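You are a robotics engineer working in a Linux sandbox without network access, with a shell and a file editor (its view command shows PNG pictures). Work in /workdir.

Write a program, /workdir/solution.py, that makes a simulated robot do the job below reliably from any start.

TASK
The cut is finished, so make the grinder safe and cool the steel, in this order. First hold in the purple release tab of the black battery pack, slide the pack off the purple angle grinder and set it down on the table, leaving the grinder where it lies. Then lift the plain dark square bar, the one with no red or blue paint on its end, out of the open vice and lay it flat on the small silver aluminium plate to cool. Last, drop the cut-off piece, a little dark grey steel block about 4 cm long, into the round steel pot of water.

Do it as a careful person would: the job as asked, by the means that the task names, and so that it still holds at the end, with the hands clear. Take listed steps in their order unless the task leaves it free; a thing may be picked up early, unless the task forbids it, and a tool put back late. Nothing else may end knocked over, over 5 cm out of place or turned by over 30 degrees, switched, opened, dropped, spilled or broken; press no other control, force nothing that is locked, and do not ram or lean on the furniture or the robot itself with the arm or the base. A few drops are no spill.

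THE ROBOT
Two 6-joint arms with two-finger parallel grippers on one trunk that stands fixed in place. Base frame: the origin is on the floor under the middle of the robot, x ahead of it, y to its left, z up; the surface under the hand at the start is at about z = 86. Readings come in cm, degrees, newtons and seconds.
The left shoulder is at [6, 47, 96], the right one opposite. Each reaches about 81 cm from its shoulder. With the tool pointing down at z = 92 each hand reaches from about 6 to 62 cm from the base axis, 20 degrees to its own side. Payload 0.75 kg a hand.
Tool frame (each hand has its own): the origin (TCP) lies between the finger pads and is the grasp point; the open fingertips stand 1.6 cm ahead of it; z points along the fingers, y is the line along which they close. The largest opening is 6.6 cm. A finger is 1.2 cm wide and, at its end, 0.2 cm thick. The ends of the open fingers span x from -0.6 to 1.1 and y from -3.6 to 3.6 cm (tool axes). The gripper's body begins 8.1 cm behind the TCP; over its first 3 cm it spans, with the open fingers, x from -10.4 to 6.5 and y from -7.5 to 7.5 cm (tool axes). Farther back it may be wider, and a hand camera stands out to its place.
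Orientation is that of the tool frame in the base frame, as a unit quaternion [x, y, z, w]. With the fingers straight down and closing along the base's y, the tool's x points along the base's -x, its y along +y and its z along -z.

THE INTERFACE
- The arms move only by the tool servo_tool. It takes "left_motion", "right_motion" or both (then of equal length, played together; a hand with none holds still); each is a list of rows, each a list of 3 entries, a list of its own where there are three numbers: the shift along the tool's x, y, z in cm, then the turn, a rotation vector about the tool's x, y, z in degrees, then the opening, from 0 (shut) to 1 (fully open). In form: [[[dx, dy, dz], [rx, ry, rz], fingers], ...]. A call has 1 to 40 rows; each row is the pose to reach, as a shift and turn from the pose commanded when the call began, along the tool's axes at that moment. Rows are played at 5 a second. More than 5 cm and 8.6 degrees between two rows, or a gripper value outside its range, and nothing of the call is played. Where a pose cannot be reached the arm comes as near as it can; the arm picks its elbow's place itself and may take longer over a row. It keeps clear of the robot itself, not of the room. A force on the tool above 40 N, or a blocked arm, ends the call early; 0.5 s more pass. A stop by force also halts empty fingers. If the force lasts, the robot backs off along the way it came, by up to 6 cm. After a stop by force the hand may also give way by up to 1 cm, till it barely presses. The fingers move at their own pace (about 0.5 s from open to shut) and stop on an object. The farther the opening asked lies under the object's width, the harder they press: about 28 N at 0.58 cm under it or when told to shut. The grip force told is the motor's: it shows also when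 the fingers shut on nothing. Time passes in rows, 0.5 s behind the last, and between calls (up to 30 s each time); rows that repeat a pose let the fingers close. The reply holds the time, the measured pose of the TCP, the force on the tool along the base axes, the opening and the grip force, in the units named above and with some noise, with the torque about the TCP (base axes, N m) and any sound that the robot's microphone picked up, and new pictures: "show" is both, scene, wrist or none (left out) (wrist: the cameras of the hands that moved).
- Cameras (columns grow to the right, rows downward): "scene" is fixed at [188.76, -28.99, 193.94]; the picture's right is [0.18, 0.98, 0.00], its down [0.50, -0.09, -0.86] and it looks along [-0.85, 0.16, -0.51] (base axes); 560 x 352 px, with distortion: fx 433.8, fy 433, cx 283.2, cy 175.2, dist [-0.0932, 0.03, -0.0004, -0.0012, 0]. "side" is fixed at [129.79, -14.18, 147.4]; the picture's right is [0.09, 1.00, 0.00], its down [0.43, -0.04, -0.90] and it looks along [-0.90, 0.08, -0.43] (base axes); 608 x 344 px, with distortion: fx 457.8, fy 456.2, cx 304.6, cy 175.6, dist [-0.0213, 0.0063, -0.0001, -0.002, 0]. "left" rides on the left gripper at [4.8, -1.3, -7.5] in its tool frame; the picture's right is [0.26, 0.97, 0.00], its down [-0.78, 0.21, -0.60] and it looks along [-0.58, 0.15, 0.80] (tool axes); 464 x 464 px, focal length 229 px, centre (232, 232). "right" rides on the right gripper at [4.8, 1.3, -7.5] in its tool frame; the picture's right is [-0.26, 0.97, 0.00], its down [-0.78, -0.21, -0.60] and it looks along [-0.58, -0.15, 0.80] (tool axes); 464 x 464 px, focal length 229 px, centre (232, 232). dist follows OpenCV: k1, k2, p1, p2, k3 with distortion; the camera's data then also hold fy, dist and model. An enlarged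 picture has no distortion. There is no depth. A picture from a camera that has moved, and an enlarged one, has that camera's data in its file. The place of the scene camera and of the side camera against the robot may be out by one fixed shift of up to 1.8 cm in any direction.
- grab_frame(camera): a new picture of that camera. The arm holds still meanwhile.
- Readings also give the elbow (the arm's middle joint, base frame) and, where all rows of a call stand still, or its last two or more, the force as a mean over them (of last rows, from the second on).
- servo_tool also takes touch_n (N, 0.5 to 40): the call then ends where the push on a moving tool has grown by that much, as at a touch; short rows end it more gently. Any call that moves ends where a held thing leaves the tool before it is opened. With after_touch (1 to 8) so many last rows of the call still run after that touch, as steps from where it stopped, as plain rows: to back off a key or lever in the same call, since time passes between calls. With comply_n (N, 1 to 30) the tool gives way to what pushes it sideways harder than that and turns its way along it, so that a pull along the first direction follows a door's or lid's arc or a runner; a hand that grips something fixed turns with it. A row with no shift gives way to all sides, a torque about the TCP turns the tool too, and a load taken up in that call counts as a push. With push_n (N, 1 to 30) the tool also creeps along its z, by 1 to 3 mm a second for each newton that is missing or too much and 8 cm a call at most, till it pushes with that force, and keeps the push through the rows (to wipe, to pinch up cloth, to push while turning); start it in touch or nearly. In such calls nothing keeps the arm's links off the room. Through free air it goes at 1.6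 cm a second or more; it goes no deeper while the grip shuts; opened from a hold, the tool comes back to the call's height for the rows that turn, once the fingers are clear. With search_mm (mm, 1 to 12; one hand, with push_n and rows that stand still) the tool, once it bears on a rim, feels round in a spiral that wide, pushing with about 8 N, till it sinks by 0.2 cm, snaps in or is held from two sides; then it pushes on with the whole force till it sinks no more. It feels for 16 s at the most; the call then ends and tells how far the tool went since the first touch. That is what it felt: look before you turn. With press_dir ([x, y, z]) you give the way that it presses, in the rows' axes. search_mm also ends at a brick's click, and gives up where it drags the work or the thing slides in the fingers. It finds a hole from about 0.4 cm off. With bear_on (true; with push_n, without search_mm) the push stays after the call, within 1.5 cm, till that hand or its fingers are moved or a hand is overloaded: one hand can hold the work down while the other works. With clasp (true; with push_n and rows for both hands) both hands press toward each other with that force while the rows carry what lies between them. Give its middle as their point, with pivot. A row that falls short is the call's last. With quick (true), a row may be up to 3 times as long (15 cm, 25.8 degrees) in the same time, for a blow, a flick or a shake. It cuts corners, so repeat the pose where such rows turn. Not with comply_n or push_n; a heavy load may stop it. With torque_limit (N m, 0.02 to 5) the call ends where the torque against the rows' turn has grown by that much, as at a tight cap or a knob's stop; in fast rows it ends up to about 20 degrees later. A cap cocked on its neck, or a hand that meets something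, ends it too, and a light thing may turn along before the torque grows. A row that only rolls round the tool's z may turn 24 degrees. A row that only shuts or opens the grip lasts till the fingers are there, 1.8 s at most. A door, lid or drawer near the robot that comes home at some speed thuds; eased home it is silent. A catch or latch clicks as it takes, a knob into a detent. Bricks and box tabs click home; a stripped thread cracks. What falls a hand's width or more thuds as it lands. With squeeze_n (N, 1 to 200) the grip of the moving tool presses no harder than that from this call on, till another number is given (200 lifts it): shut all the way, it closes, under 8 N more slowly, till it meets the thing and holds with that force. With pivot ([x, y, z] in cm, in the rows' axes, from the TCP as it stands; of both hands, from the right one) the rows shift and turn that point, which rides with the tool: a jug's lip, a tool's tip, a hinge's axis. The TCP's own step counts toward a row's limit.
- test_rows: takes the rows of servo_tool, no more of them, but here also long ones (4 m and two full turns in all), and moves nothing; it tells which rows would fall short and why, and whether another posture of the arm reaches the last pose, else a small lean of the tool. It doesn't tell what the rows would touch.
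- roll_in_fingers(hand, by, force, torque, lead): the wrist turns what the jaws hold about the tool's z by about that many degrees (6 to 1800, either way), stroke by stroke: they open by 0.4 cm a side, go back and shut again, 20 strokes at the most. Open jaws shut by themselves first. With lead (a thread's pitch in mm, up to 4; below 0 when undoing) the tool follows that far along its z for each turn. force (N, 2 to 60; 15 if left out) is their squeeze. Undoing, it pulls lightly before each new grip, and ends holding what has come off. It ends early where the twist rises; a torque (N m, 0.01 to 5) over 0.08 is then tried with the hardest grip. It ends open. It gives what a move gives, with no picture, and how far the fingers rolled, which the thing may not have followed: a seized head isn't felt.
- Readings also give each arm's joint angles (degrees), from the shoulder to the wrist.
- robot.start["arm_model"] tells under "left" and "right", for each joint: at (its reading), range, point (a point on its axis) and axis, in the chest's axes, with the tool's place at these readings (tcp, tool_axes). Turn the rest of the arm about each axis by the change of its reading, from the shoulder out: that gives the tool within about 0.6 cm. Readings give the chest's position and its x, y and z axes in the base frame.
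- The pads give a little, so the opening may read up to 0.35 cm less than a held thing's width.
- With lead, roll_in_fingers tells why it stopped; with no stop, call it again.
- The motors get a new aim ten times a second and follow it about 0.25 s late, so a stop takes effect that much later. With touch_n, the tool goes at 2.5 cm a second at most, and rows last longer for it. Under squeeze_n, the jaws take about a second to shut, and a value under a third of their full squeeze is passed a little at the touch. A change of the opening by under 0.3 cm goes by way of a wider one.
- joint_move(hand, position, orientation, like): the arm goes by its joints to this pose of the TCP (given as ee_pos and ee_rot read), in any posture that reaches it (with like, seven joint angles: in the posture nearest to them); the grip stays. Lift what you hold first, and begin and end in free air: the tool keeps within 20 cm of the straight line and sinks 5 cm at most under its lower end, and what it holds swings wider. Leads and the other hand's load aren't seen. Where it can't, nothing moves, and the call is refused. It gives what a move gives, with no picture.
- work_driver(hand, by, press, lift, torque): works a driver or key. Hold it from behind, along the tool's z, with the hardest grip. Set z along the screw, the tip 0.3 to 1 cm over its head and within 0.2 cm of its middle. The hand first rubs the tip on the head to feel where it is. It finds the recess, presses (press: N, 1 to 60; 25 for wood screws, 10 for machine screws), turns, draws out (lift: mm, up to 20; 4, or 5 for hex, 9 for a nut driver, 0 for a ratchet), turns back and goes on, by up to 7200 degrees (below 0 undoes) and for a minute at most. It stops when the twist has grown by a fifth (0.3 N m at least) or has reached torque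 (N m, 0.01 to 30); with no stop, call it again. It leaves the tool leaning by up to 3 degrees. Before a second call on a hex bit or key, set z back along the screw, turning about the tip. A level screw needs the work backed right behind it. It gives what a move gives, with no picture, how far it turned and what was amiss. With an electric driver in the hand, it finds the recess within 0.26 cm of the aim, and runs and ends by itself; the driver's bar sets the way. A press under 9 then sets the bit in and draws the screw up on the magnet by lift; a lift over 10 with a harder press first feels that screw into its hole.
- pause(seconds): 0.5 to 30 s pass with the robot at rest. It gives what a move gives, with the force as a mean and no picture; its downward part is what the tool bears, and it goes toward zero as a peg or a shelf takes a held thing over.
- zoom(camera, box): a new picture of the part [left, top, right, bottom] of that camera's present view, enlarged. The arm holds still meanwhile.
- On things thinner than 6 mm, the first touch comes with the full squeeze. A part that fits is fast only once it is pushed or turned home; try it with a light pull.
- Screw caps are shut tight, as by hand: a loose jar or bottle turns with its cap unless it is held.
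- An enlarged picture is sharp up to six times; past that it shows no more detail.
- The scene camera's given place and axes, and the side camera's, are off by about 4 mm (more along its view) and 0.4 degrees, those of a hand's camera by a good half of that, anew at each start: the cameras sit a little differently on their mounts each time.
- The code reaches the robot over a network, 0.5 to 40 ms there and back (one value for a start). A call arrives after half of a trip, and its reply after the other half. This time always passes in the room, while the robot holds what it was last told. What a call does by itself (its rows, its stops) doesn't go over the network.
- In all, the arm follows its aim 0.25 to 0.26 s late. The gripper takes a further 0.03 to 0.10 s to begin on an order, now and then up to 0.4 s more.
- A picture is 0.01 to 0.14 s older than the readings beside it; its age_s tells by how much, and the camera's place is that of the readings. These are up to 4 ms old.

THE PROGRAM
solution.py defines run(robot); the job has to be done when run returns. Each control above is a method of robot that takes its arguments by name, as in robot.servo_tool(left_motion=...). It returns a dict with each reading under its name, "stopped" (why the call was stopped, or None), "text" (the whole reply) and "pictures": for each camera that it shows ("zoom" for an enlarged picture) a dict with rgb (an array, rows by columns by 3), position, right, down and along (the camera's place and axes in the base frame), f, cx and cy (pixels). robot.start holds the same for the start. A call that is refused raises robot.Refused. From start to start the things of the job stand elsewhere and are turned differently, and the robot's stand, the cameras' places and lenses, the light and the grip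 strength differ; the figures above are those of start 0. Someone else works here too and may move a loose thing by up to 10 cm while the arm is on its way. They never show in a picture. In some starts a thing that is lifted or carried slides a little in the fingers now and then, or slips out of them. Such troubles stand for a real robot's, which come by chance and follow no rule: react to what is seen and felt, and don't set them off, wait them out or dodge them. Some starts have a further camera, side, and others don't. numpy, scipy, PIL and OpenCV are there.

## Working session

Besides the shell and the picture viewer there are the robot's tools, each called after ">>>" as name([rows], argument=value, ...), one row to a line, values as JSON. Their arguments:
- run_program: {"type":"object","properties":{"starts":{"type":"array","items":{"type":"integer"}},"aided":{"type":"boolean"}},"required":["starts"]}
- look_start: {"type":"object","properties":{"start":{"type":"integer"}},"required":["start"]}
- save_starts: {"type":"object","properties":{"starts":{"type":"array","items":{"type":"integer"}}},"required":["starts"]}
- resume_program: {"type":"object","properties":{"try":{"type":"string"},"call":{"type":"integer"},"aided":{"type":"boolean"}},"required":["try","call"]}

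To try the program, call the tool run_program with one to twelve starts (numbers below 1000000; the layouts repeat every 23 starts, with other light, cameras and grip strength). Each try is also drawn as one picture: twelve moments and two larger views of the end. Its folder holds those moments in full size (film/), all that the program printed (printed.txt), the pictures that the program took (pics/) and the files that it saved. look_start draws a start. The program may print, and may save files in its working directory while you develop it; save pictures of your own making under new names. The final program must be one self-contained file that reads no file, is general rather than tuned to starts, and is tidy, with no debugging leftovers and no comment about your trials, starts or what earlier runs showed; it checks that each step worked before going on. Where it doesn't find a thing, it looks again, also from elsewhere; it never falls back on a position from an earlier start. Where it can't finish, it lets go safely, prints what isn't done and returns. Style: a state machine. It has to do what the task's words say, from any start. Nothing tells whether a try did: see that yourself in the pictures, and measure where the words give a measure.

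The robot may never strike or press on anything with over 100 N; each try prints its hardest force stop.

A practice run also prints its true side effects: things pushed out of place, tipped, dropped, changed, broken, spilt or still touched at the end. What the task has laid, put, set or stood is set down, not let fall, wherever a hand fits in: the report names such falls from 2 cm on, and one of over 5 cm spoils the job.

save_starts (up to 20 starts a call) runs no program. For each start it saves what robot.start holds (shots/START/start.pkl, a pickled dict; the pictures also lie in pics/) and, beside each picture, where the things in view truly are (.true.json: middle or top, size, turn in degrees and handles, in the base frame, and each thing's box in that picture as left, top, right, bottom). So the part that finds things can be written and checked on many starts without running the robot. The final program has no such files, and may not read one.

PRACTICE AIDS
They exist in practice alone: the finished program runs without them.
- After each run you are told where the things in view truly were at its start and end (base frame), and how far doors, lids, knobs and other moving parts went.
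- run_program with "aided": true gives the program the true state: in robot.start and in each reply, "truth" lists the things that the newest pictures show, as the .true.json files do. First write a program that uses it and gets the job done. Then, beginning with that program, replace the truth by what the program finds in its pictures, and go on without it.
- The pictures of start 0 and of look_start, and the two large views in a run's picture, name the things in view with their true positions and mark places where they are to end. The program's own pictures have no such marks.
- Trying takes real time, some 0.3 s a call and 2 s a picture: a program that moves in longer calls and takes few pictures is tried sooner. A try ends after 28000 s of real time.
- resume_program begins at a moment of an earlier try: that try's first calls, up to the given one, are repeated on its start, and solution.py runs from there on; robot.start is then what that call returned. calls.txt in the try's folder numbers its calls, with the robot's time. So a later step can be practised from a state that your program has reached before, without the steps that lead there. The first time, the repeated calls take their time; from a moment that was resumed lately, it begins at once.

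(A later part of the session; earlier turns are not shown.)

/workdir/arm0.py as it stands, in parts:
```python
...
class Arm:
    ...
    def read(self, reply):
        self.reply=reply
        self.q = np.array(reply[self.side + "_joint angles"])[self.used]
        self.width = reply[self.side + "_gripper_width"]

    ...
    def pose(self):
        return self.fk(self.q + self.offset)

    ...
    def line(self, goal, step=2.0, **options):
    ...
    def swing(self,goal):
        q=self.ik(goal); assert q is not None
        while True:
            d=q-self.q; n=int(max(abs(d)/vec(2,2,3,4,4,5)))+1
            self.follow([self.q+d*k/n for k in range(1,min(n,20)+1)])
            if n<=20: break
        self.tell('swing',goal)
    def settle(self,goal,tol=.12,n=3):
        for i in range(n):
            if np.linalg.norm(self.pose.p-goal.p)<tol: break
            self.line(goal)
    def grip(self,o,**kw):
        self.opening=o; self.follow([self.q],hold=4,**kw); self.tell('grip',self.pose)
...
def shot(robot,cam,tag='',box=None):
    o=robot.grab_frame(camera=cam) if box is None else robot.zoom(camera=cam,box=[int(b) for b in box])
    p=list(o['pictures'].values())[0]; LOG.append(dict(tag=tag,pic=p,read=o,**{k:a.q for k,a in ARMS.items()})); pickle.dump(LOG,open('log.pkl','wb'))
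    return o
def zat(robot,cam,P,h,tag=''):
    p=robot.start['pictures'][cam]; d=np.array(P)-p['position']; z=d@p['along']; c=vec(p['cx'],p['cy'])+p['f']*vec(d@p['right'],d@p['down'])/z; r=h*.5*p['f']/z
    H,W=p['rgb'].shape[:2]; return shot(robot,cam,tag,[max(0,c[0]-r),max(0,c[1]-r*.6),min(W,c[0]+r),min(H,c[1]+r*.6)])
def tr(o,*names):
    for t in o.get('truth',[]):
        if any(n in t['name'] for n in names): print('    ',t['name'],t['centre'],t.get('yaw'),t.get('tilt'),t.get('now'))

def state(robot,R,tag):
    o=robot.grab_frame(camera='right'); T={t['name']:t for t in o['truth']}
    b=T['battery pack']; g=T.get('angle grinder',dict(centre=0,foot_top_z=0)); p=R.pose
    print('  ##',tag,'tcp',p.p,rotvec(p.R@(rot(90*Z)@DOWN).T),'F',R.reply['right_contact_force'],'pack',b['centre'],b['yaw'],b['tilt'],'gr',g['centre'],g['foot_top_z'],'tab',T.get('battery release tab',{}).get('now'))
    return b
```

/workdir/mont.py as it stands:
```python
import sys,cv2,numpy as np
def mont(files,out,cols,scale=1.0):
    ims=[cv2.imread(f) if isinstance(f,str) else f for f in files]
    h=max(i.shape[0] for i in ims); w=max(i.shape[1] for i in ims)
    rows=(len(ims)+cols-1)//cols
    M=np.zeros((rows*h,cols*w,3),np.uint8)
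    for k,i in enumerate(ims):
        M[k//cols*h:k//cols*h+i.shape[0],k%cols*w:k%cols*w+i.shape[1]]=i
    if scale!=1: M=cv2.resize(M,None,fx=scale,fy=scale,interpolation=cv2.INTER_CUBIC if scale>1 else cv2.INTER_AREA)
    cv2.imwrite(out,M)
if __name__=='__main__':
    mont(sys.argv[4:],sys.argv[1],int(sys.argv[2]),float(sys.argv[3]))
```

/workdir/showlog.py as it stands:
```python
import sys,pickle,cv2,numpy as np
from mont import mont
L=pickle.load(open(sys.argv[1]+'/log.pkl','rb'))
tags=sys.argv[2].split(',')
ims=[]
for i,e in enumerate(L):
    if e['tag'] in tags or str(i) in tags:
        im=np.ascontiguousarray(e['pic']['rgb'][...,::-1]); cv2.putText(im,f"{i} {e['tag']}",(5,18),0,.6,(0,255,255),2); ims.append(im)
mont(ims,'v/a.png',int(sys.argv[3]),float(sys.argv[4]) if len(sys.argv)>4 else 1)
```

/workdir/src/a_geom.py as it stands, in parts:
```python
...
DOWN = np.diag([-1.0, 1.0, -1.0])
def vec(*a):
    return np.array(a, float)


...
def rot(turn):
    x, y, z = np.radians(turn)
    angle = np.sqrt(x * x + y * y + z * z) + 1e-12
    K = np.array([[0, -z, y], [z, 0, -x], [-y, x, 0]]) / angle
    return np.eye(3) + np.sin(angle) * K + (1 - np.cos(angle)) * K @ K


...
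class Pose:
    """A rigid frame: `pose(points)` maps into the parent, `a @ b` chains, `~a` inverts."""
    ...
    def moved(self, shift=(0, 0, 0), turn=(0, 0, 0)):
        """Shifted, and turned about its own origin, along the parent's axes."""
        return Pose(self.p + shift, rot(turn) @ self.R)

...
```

View /workdir/v/a.png

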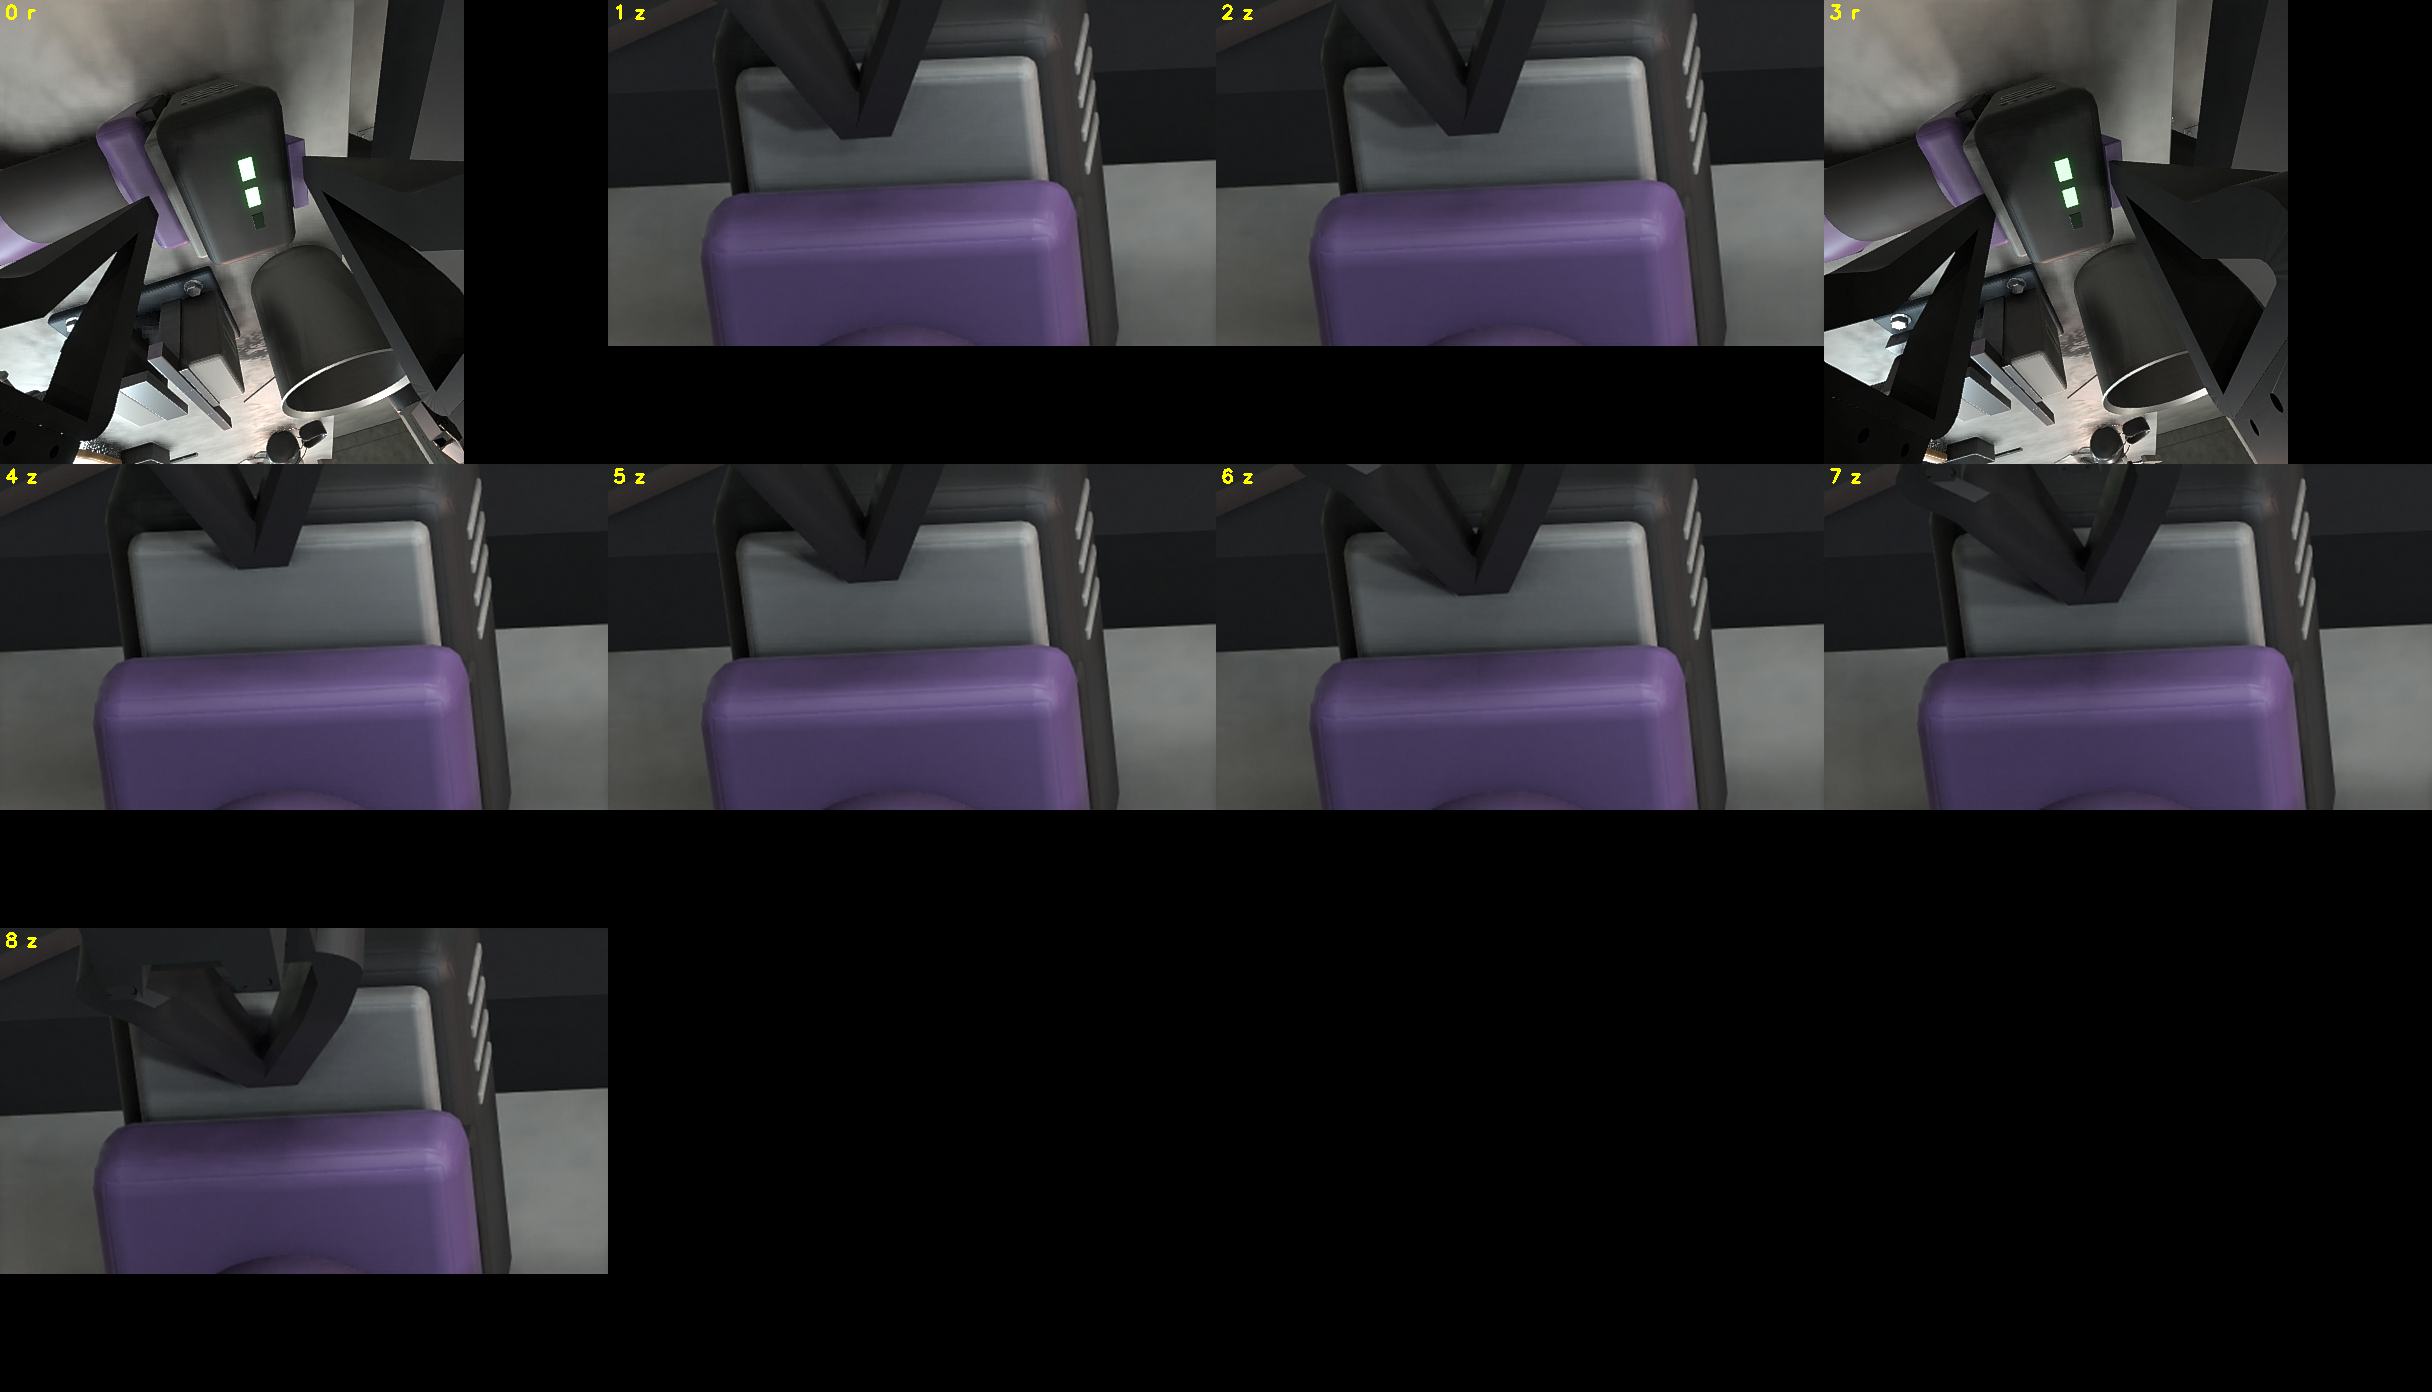

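```bash
cd /workdir && cat > e9.py <<'E'
def run(robot):
    R=Arm(robot,'right'); R.offset=vec(1.22,-.24,.42,-1.96,-.9,-1.87)
    bat=vec(38.3,-30.5,92.15); yaw=0
    R.swing(Pose(bat+[0,0,12],rot(90*Z)@DOWN))
    def at(x,z,lean): return Pose(bat+[x,0,z],rot(lean*Y)@rot(90*Z)@DOWN)@Pose((0,0,-1.6))
    U=at(-.28,6,0); R.line(U); R.settle(U); R.line(at(-.28,3.7,0),step=.5); state(robot,R,'at')
    G=at(-.2,2.85,12); R.line(G,step=.3); state(robot,R,'lean'); shot(robot,'right','r'); zat(robot,'side',bat+[3,0,3],12,'z')
    D=G.moved((0,0,-.6)); R.line(D,step=.3); state(robot,R,'pressed');  zat(robot,'side',bat+[3,0,3],12,'z')
    R.opening=0; R.line(D); R.line(D); state(robot,R,'shut'); shot(robot,'right','r'); zat(robot,'side',bat+[3,0,3],12,'z')
    C=Pose(bat+[2.7,0,2.27])
    for t in (3,6,9,12):
        g=C.moved((0,0,-.4),t*Y)@~C@G
        r=R.line(g); state(robot,R,t); print(r['right_wrist_torque']); zat(robot,'side',bat+[3,0,3],12,'z')
        if 'pop' in r.get('heard',''): break
    for dz in (1,2,3):
        R.line(G.moved((0,0,dz)),step=.3); state(robot,R,dz)
E
cat src/a_geom.py arm0.py e9.py > solution.py
```

```text
(no output)
```

>>> run_program(starts=[0], aided=true)

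```text
start 0: the program ran to its end; ended at 24 s after 28 calls; force stops 1, the hardest at 44 N; side effects: battery a is still touched; battery a release is still touched; picture: runs/014_start0/film.png
truly, at the start (base frame, cm): angle grinder middle [52.4, -34.7, 90.8], turned 0.0 degrees; square steel bar middle [47.6, -7.5, 95.1], turned 90.0 degrees; aluminium coupon middle [39.6, 24.0, 86.2], turned 44.0 degrees; steel sample middle [34.1, 8.0, 86.6], turned -49.0 degrees; quench pot middle [33.0, -10.0, 92.5], turned 90.0 degrees; battery release tab middle [35.5, -30.5, 96.2], turned to -0.0 degrees (shut 0.0, open 14.0); battery pack middle [38.3, -30.5, 92.1], turned 0.0 degrees; ear defenders middle [40.0, 60.0, 90.1], turned 90.0 degrees; vice jaw middle [54.0, -10.0, 92.5], slid to 3.0 (shut 0.0, open 3.2); cut-off disc middle [65.4, -30.5, 94.3], turned to 0.0 degrees (shut 0.0, open 360.0); vice screw handle middle [65.0, -10.0, 91.6], turned to 2700.0 degrees (shut 0.0, open 2880.0)
truly, at the end (base frame, cm): angle grinder middle [52.5, -34.7, 90.8], turned 0.0 degrees; square steel bar middle [47.6, -7.5, 95.1], turned 90.0 degrees; aluminium coupon middle [39.6, 24.0, 86.2], turned 44.0 degrees; steel sample middle [34.1, 8.0, 86.6], turned -49.0 degrees; quench pot middle [33.0, -10.0, 92.5], turned 90.0 degrees; battery release tab middle [35.8, -30.5, 99.0], turned to 14.0 degrees (shut 0.0, open 14.0); battery pack middle [38.2, -30.5, 95.0], turned 0.0 degrees; vice jaw middle [54.0, -10.0, 92.5], slid to 3.0 (shut 0.0, open 3.2); cut-off disc middle [65.5, -30.5, 94.3], turned to 0.0 degrees (shut 0.0, open 360.0); ear defenders middle [40.0, 60.0, 90.1], turned 90.0 degrees; vice screw handle middle [65.0, -10.0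, 91.6], turned to 2700.0 degrees (shut 0.0, open 2880.0)
truly, parts that move: battery release tab turns from 0 (shut) to 14 (open) degrees: -0 at the start, -0 to 14 on the way, 14 at the end; vice jaw slides from 0 (shut) to 32 (open) mm: 30 at the start, 30 to 30 on the way, 30 at the end; cut-off disc turns from 0 (shut) to 360 (open) degrees: 0 at the start, 0 to 0 on the way, 0 at the end; vice screw handle turns from 0 (shut) to 2880 (open) degrees: 2700 at the start, 2700 to 2700 on the way, 2700 at the end; grinder switch slides from 0 (shut) to 12 (open) mm: 0 at the start, 0 to 0 on the way, 0 at the end
22] [ 0.07 -0.44  0.06] F [-16.3, -5.0, 2.3] w 6.61 0.1 None []
  ## lean tcp [ 38.46 -30.58  96.79] [ 0.06 11.56  0.07] F [-16.3, -5.0, 2.3] pack [38.3, -30.5, 92.1] 0.0 0 gr [52.4, -34.7, 90.8] [86.0, 95.6] tab 0.4
line right [ 38.43 -30.5   95.97] err [ 0.12 -0.07  0.82] [ 0.31 -0.77 -0.1 ] F [2.9, 0.5, 28.6] w 6.57 0.0 None []
  ## pressed tcp [ 38.56 -30.57  96.78] [ 0.32 11.23 -0.07] F [2.9, 0.5, 28.6] pack [38.3, -30.5, 92.1] 0.0 0 gr [52.4, -34.7, 90.8] [86.0, 95.6] tab 1.1
line right [ 38.43 -30.5   95.97] err [ 0.06 -0.03  0.67] [ 0.31 -0.77 -0.03] F [1.3, -2.8, 36.6] w 5.53 27.7 None ['heard:click']
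line right [ 38.43 -30.5   95.97] err [0.06 0.04 0.73] [ 0.35 -0.95 -0.13] F [0.3, 0.2, 2.2] w 5.53 27.9 stopped in row 3 (right hand): the force on the tool passed its limit at 44 N (the readings are from after the stop); the commanded pose is now the measured one ['stops so far:1, the hardest at 44 N', 'stopped in row 3 (right hand):the force on the tool passed its limit at 44 N (the readings are from after the stop); the commanded pose is now the measured one']
  ## shut tcp [ 38.49 -30.46  96.69] [ 0.36 11.05 -0.09] F [0.3, 0.2, 2.2] pack [38.4, -30.5, 92.1] 0.0 0 gr [52.5, -34.7, 90.8] [86.0, 95.6] tab 14.0
line right [ 38.55 -30.5   96.3 ] err [0.07 0.   0.53] [ 0.46 -0.63  0.04] F [-16.5, -4.6, -4.0] w 5.56 27.8 None ['heard:pop', 'stops so far:1, the hardest at 44 N']
  ## 3 tcp [ 38.62 -30.5   96.82] [ 0.45 14.37  0.1 ] F [-16.5, -4.6, -4.0] pack [38.3, -30.5, 92.3] 0.0 3 gr [52.5, -34.7, 90.8] [86.0, 95.6] tab 14.0
[-0.01, -0.63, -0.05]
line right [ 38.43 -30.5   97.57] err [ 0.16 -0.02 -0.47] [-0.4   0.66  0.12] F [19.2, 6.9, -3.8] w 5.56 28.3 None ['stops so far:1, the hardest at 44 N']
  ## 1 tcp [ 38.59 -30.52  97.09] [-0.41 12.66  0.08] F [19.2, 6.9, -3.8] pack [38.4, -30.6, 92.5] 0.0 1 gr [52.5, -34.7, 90.8] [86.0, 95.6] tab 14.0
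line right [ 38.43 -30.5   98.57] err [-0.04 -0.07 -0.07] [-0.12  0.16 -0.16] F [-0.4, -0.2, -16.0] w 5.54 28.5 None ['stops so far:1, the hardest at 44 N']
  ## 2 tcp [ 38.39 -30.57  98.5 ] [-0.1  12.16 -0.17] F [-0.4, -0.2, -16.0] pack [38.2, -30.5, 94.0] 0.0 1 gr [52.5, -34.7, 90.8] [86.0, 95.6] tab 14.0
line right [ 38.43 -30.5   99.57] err [ 0.   -0.05 -0.03] [-0.15  0.17 -0.29] F [0.1, -0.7, -16.3] w 5.54 27.9 None ['stops so far:1, the hardest at 44 N']
  ## 3 tcp [ 38.44 -30.55  99.53] [-0.12 12.17 -0.31] F [0.1, -0.7, -16.3] pack [38.2, -30.5, 95.0] 0.0 1 gr [52.5, -34.7, 90.8] [86.0, 95.6] tab 14.0
```

```bash
cd /workdir && R=$(ls -d runs/* | tail -1); cut -c1-230 $R/printed.txt; python3 showlog.py $R z,r 4 .7
```

```text
swing right [ 38.3  -30.5  104.15] err [-0.04  0.19  0.1 ] [-0.08 -0.09 -0.15] F [15.0, 8.8, 7.3] w 6.61 0.0 None []
line right [ 38.02 -30.5   99.75] err [ 0.06 -0.11 -0.04] [0.   0.18 0.03] F [1.8, 0.9, 7.3] w 6.61 0.1 None []
line right [ 38.02 -30.5   99.75] err [ 0.04 -0.13 -0.2 ] [-0.35 -0.    0.11] F [10.4, 4.3, 4.9] w 6.61 0.1 None []
line right [ 38.02 -30.5   99.75] err [-0.05 -0.02  0.03] [0.05 0.09 0.03] F [2.0, 1.2, -4.9] w 6.61 0.1 None []
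line right [ 38.02 -30.5   97.45] err [ 0.1   0.05 -0.16] [-0.03 -0.18  0.18] F [2.0, 2.8, 7.0] w 6.61 0.1 None []
  ## at tcp [ 38.12 -30.45  97.29] [-0.03 -0.18  0.18] F [2.0, 2.8, 7.0] pack [38.3, -30.5, 92.1] 0.0 0 gr [52.4, -34.7, 90.8] [86.0, 95.6] tab -0.0
line right [ 38.43 -30.5   96.57] err [ 0.03 -0.08  0.22] [ 0.07 -0.44  0.06] F [-16.3, -5.0, 2.3] w 6.61 0.1 None []
  ## lean tcp [ 38.46 -30.58  96.79] [ 0.06 11.56  0.07] F [-16.3, -5.0, 2.3] pack [38.3, -30.5, 92.1] 0.0 0 gr [52.4, -34.7, 90.8] [86.0, 95.6] tab 0.4
line right [ 38.43 -30.5   95.97] err [ 0.12 -0.07  0.82] [ 0.31 -0.77 -0.1 ] F [2.9, 0.5, 28.6] w 6.57 0.0 None []
  ## pressed tcp [ 38.56 -30.57  96.78] [ 0.32 11.23 -0.07] F [2.9, 0.5, 28.6] pack [38.3, -30.5, 92.1] 0.0 0 gr [52.4, -34.7, 90.8] [86.0, 95.6] tab 1.1
line right [ 38.43 -30.5   95.97] err [ 0.06 -0.03  0.67] [ 0.31 -0.77 -0.03] F [1.3, -2.8, 36.6] w 5.53 27.7 None ['heard:click']
line right [ 38.43 -30.5   95.97] err [0.06 0.04 0.73] [ 0.35 -0.95 -0.13] F [0.3, 0.2, 2.2] w 5.53 27.9 stopped in row 3 (right hand): the force on the tool passed its limit at 44 N (the readings are from after the stop); the com
  ## shut tcp [ 38.49 -30.46  96.69] [ 0.36 11.05 -0.09] F [0.3, 0.2, 2.2] pack [38.4, -30.5, 92.1] 0.0 0 gr [52.5, -34.7, 90.8] [86.0, 95.6] tab 14.0
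line right [ 38.55 -30.5   96.3 ] err [0.07 0.   0.53] [ 0.46 -0.63  0.04] F [-16.5, -4.6, -4.0] w 5.56 27.8 None ['heard:pop', 'stops so far:1, the hardest at 44 N']
  ## 3 tcp [ 38.62 -30.5   96.82] [ 0.45 14.37  0.1 ] F [-16.5, -4.6, -4.0] pack [38.3, -30.5, 92.3] 0.0 3 gr [52.5, -34.7, 90.8] [86.0, 95.6] tab 14.0
[-0.01, -0.63, -0.05]
line right [ 38.43 -30.5   97.57] err [ 0.16 -0.02 -0.47] [-0.4   0.66  0.12] F [19.2, 6.9, -3.8] w 5.56 28.3 None ['stops so far:1, the hardest at 44 N']
  ## 1 tcp [ 38.59 -30.52  97.09] [-0.41 12.66  0.08] F [19.2, 6.9, -3.8] pack [38.4, -30.6, 92.5] 0.0 1 gr [52.5, -34.7, 90.8] [86.0, 95.6] tab 14.0
line right [ 38.43 -30.5   98.57] err [-0.04 -0.07 -0.07] [-0.12  0.16 -0.16] F [-0.4, -0.2, -16.0] w 5.54 28.5 None ['stops so far:1, the hardest at 44 N']
  ## 2 tcp [ 38.39 -30.57  98.5 ] [-0.1  12.16 -0.17] F [-0.4, -0.2, -16.0] pack [38.2, -30.5, 94.0] 0.0 1 gr [52.5, -34.7, 90.8] [86.0, 95.6] tab 14.0
line right [ 38.43 -30.5   99.57] err [ 0.   -0.05 -0.03] [-0.15  0.17 -0.29] F [0.1, -0.7, -16.3] w 5.54 27.9 None ['stops so far:1, the hardest at 44 N']
  ## 3 tcp [ 38.44 -30.55  99.53] [-0.12 12.17 -0.31] F [0.1, -0.7, -16.3] pack [38.2, -30.5, 95.0] 0.0 1 gr [52.5, -34.7, 90.8] [86.0, 95.6] tab 14.0
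```

View /workdir/v/a.png

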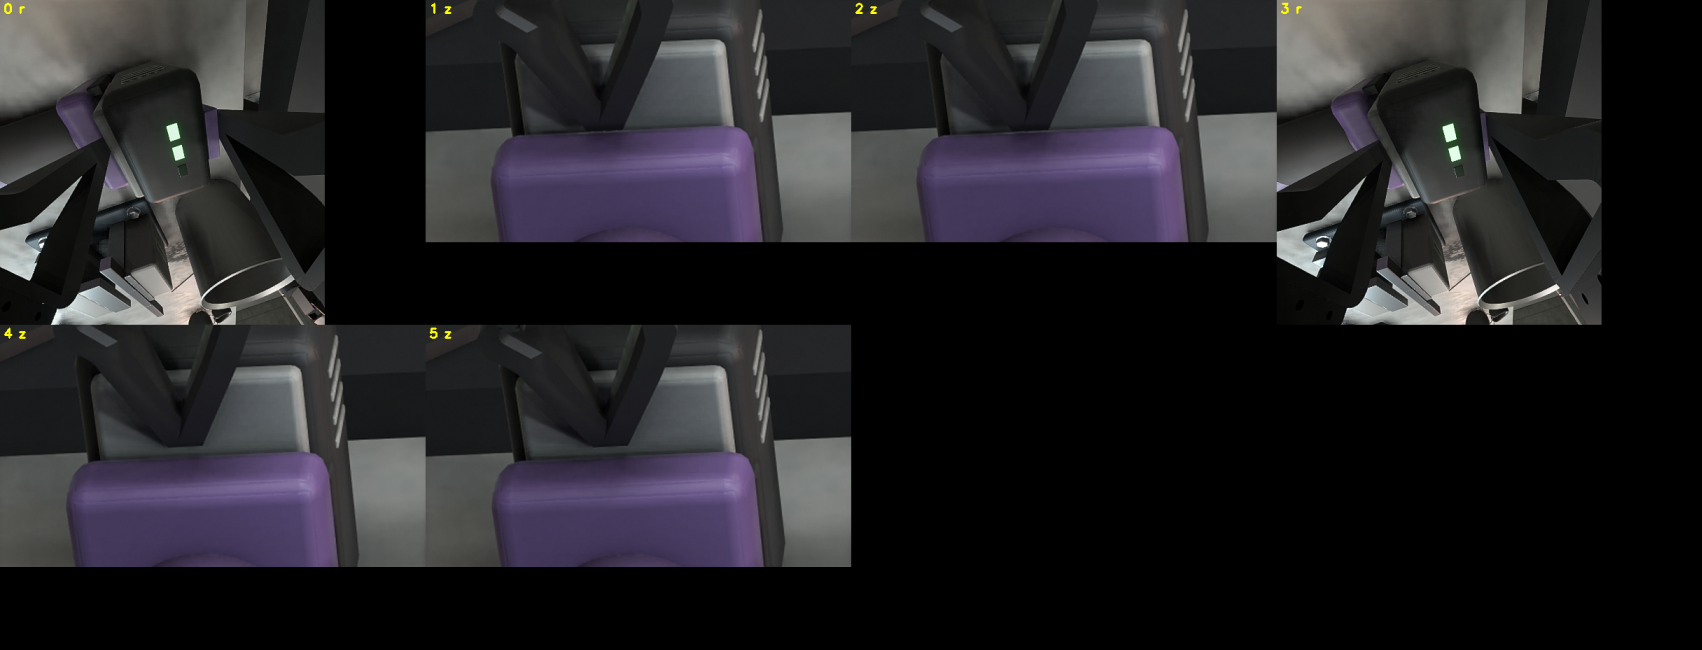

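```bash
cd /workdir && python3 - <<'E'
s=open('arm0.py').read()
s+='''
_f=open('out.txt','w')
def print(*a):
    _f.write(' '.join(map(str,a))+'\\n'); _f.flush()
'''
open('arm0.py','w').write(s)
E
cat > e10.py <<'E'
def run(robot):
    L=Arm(robot,'left'); L.offset=vec(1.97,.01,.36,-4.25,-1.23,-5.44)
    Rm=rot(-40*X)@rot(-90*Z)@DOWN
    print(Rm)
    G=Pose([47.6,-10+7.0,95.1+.6],Rm); U=G@Pose((0,0,-5))
    L.opening=.6
    L.swing(Pose([45,12,110],Rm)); L.line(U); L.settle(U); shot(robot,'left','l'); L.line(G,step=.7); L.settle(G,.15,2); shot(robot,'left','l')
    L.grip(0); tr(zat(robot,'side',G.p,30,'z'),'square')
    L.line(G.moved((0.3,.5,2.5)),step=.4); tr(zat(robot,'side',G.p,30,'z'),'square'); shot(robot,'left','l')
    L.line(G.moved((0,10,7)),step=1.5); tr(zat(robot,'side',L.pose.p,40,'z'),'square')
    robot.pause(seconds=10); tr(zat(robot,'scene',L.pose.p,40,'z'),'square')
    T=Pose([39.6,24,87.0],rot(-46*Z))@~Pose([47.6,-7.5,95.1])@G
    L.swing(T.moved((0,0,10))); L.line(T.moved((0,0,4))); tr(zat(robot,'side',T.p,40,'z'),'square');  shot(robot,'left','l')
    for dz in(1,.5,0,-.5):
        L.line(T.moved((0,0,dz)),step=.4); tr(zat(robot,'side',T.p,30,'z2'),'square')
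    L.grip(.5); L.line(L.pose.moved((0,0,6))); tr(shot(robot,'left','l'),'square')
    L.line(L.pose.moved((0,0,12)))
    Rm=rot(-49*Z)@DOWN
    G=Pose([34.1,8,87.9],Rm); U=G.moved((0,0,6))
    L.swing(G.moved((0,0,20))); shot(robot,'left','l'); L.line(U); L.settle(U); shot(robot,'left','l'); L.line(G,step=.7); L.grip(0); L.line(G.moved((0,0,20)));  tr(shot(robot,'left','l'),'sample')
    D=Pose([33,-10,98],rot(-60*Z)@rot(-25*Y)@DOWN)
    L.swing(D.moved((0,2,8))); shot(robot,'left','l'); L.line(D); shot(robot,'left','l'); L.grip(.5); shot(robot,'left','l'); L.line(D.moved((0,2,8))); L.grip(1); tr(shot(robot,'left','l'),'sample')
E
cat src/a_geom.py arm0.py e10.py > solution.py
```

```text
(no output)
```

>>> run_program(starts=[0], aided=true)

```text
start 0: the program ran to its end; ended at 77 s after 53 calls; force stops 0; side effects: none; picture: runs/015_start0/film.png
truly, at the start (base frame, cm): angle grinder middle [52.4, -34.7, 90.8], turned 0.0 degrees; square steel bar middle [47.6, -7.5, 95.1], turned 90.0 degrees; aluminium coupon middle [39.6, 24.0, 86.2], turned 44.0 degrees; steel sample middle [34.1, 8.0, 86.6], turned -49.0 degrees; quench pot middle [33.0, -10.0, 92.5], turned 90.0 degrees; battery release tab middle [35.5, -30.5, 96.2], turned to -0.0 degrees (shut 0.0, open 14.0); battery pack middle [38.3, -30.5, 92.1], turned 0.0 degrees; ear defenders middle [40.0, 60.0, 90.1], turned 90.0 degrees; vice jaw middle [54.0, -10.0, 92.5], slid to 3.0 (shut 0.0, open 3.2); cut-off disc middle [65.4, -30.5, 94.3], turned to 0.0 degrees (shut 0.0, open 360.0); vice screw handle middle [65.0, -10.0, 91.6], turned to 2700.0 degrees (shut 0.0, open 2880.0)
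truly, at the end (base frame, cm): angle grinder middle [52.4, -34.7, 90.8], turned 0.0 degrees; square steel bar middle [39.4, 24.1, 87.0], turned 44.0 degrees; aluminium coupon middle [39.2, 24.3, 86.2], turned 45.0 degrees; steel sample middle [33.5, -10.8, 87.0], turned -60.0 degrees; quench pot middle [33.0, -10.0, 92.5], turned 90.0 degrees; battery release tab middle [35.5, -30.5, 96.2], turned to -0.0 degrees (shut 0.0, open 14.0); vice jaw middle [54.0, -10.0, 92.5], slid to 3.0 (shut 0.0, open 3.2); battery pack middle [38.3, -30.5, 92.1], turned 0.0 degrees; vice screw handle middle [65.0, -10.0, 91.6], turned to 2700.0 degrees (shut 0.0, open 2880.0); cut-off disc middle [65.4, -30.5, 94.3], turned to 0.0 degrees (shut 0.0, open 360.0); thin steel bar middle [70.0, 8.0, 86.4], turned 180.0 degrees
truly, parts that move: battery release tab turns from 0 (shut) to 14 (open) degrees: -0 at the start, -0 to -0 on the way, -0 at the end; vice jaw slides from 0 (shut) to 32 (open) mm: 30 at the start, 30 to 30 on the way, 30 at the end; cut-off disc turns from 0 (shut) to 360 (open) degrees: 0 at the start, 0 to 0 on the way, 0 at the end; vice screw handle turns from 0 (shut) to 2880 (open) degrees: 2700 at the start, 2700 to 2700 on the way, 2700 at the end
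```

```bash
cd /workdir && R=$(ls -d runs/* | tail -1); cut -c1-190 $R/out.txt; python3 showlog.py $R z,l 5 .7
```

```text
[[-0.    1.    0.  ]
 [ 0.77  0.   -0.64]
 [-0.64 -0.   -0.77]]
swing left [ 45.  12. 110.] err [ 0.19  0.04 -0.64] [0.51 0.9  0.08] F [-16.2, 11.1, -8.1] w 3.99 0.0 None []
line left [47.6   0.21 99.53] err [ 0.16  0.   -0.89] [0.45 0.81 0.01] F [-21.6, 16.8, -4.9] w 3.99 0.1 None []
line left [47.6   0.21 99.53] err [ 0.09 -0.2  -1.37] [ 0.48  0.27 -0.1 ] F [25.8, -18.3, 4.7] w 3.99 0.1 None []
line left [47.6   0.21 99.53] err [-0.07 -0.04 -0.3 ] [ 0.23  0.37 -0.14] F [-3.1, 1.0, -8.5] w 3.99 0.1 None []
line left [47.6   0.21 99.53] err [ 0.11  0.09 -0.13] [0.1  0.21 0.06] F [12.7, -10.9, -1.5] w 3.99 0.1 None []
line left [47.6 -3.  95.7] err [-0.12 -0.02  0.63] [-0.38 -0.42 -0.1 ] F [-21.9, 20.6, -3.8] w 3.99 0.1 None []
line left [47.6 -3.  95.7] err [ 0.06 -0.12  0.06] [-0.1  -0.15  0.2 ] F [-20.6, 16.9, -3.7] w 3.99 0.0 None []
grip left [47.72 -3.09 95.66] err [0. 0. 0.] [0. 0. 0.] F [-23.2, 18.3, -0.6] w 1.19 28.4 None []
     square steel bar [47.9, -7.5, 95.1] 89.0 0 None
line left [47.9 -2.5 98.2] err [ 0.22  0.06 -0.83] [0.71 0.06 0.23] F [-4.1, 3.3, -9.9] w 1.19 28.4 None []
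     square steel bar [48.3, -6.9, 96.8] 90.0 1 None
line left [ 47.6   7.  102.7] err [ 0.05  0.04 -0.1 ] [ 0.09 -0.   -0.22] F [22.5, -15.3, 0.8] w 1.19 27.6 None []
     square steel bar [47.8, 2.6, 102.0] 89.0 0 None
     square steel bar [47.6, 2.7, 102.1] 89.0 0 None
swing left [42.84 27.13 97.6 ] err [ 0.16 -0.02  0.28] [-0.42 -0.53  0.04] F [20.8, -5.4, -3.4] w 1.19 27.4 None []
line left [42.84 27.13 91.6 ] err [-0.03  0.09  0.4 ] [-0.41 -0.62 -0.43] F [4.6, -1.0, 3.0] w 1.19 27.3 None []
     square steel bar [39.5, 24.1, 91.2] 43.0 3 None
line left [42.84 27.13 88.6 ] err [-0.05 -0.09 -0.13] [-0.13  0.13 -0.1 ] F [2.8, 0.8, 2.6] w 1.19 27.6 None []
     square steel bar [39.5, 23.9, 87.7] 44.0 3 None
line left [42.84 27.13 88.1 ] err [-0.07 -0.07  0.01] [-0.32  0.31 -0.07] F [10.5, -1.5, 7.3] w 1.19 27.5 None []
     square steel bar [39.5, 24.0, 87.3] 44.0 3 None
line left [42.84 27.13 87.6 ] err [-0.04 -0.1   0.51] [-0.4   0.24  0.03] F [3.4, 2.2, 14.7] w 1.19 27.9 None []
     square steel bar [39.5, 23.9, 87.3] 44.0 2 None
line left [42.84 27.13 87.1 ] err [-0.   -0.06  0.97] [-0.62 -0.38  0.13] F [6.1, 4.6, 26.8] w 1.19 28.1 None []
     square steel bar [39.5, 23.9, 87.3] 44.0 3 None
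grip left [43.03 26.65 88.08] err [0. 0. 0.] [-0.  0. -0.] F [2.1, 0.1, 22.1] w 3.23 0.1 None []
line left [43.03 26.65 94.08] err [-0.12  0.4  -1.86] [ 1.8   0.27 -0.63] F [-3.2, 0.7, -9.3] w 3.27 0.1 None []
     square steel bar [39.4, 24.1, 87.0] 44.0 0 None
line left [ 42.92  27.05 104.22] err [-0.08  0.03  0.09] [-0.02 -0.04 -0.12] F [-3.8, 0.0, -9.6] w 3.27 0.0 None []
swing left [ 34.1   8.  107.9] err [-0.18 -0.24  0.16] [-0.11 -0.37 -0.2 ] F [-11.4, 16.0, -9.1] w 3.27 0.1 None []
line left [34.1  8.  93.9] err [-0.02 -0.01  0.27] [-0.14 -0.16 -0.07] F [3.0, -3.9, 6.8] w 3.27 0.1 None []
line left [34.1  8.  93.9] err [-0.01  0.01 -0.05] [-0.17  0.06  0.07] F [3.1, -3.5, 6.6] w 3.27 0.0 None []
line left [34.1  8.  87.9] err [ 0.05 -0.   -0.13] [ 0.29 -0.08 -0.26] F [2.9, -4.2, 6.5] w 3.27 0.0 None []
grip left [34.16  8.01 87.77] err [0. 0. 0.] [0. 0. 0.] F [0.5, -0.1, 6.9] w 1.1 27.4 None []
line left [ 34.1   8.  107.9] err [ 0.11 -0.11 -0.36] [0.29 0.27 0.52] F [-17.6, 21.2, -15.1] w 1.1 27.8 None []
     steel sample [34.1, 8.1, 106.4] -49.0 0 None
swing left [ 33.  -8. 106.] err [ 0.11  0.04 -0.69] [0.75 0.33 0.17] F [-15.1, 27.1, -12.0] w 1.1 27.5 None []
line left [ 33. -10.  98.] err [-0.13 -0.05 -0.53] [ 0.41  0.26 -0.13] F [3.9, -7.9, 6.7] w 1.1 28.5 None []
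grip left [ 32.87 -10.05  97.47] err [0. 0. 0.] [0. 0. 0.] F [-5.6, 11.4, -0.9] w 3.29 0.0 None []
line left [ 33.  -8. 106.] err [ 0.08 -0.04 -0.44] [0.33 0.3  0.02] F [-15.6, 28.4, -12.9] w 3.29 0.0 None []
grip left [ 33.11  -8.12 105.15] err [0. 0. 0.] [0. 0. 0.] F [7.3, -15.6, 10.7] w 6.57 0.0 None []
     steel sample [33.5, -10.8, 87.0] -60.0 0 None
```

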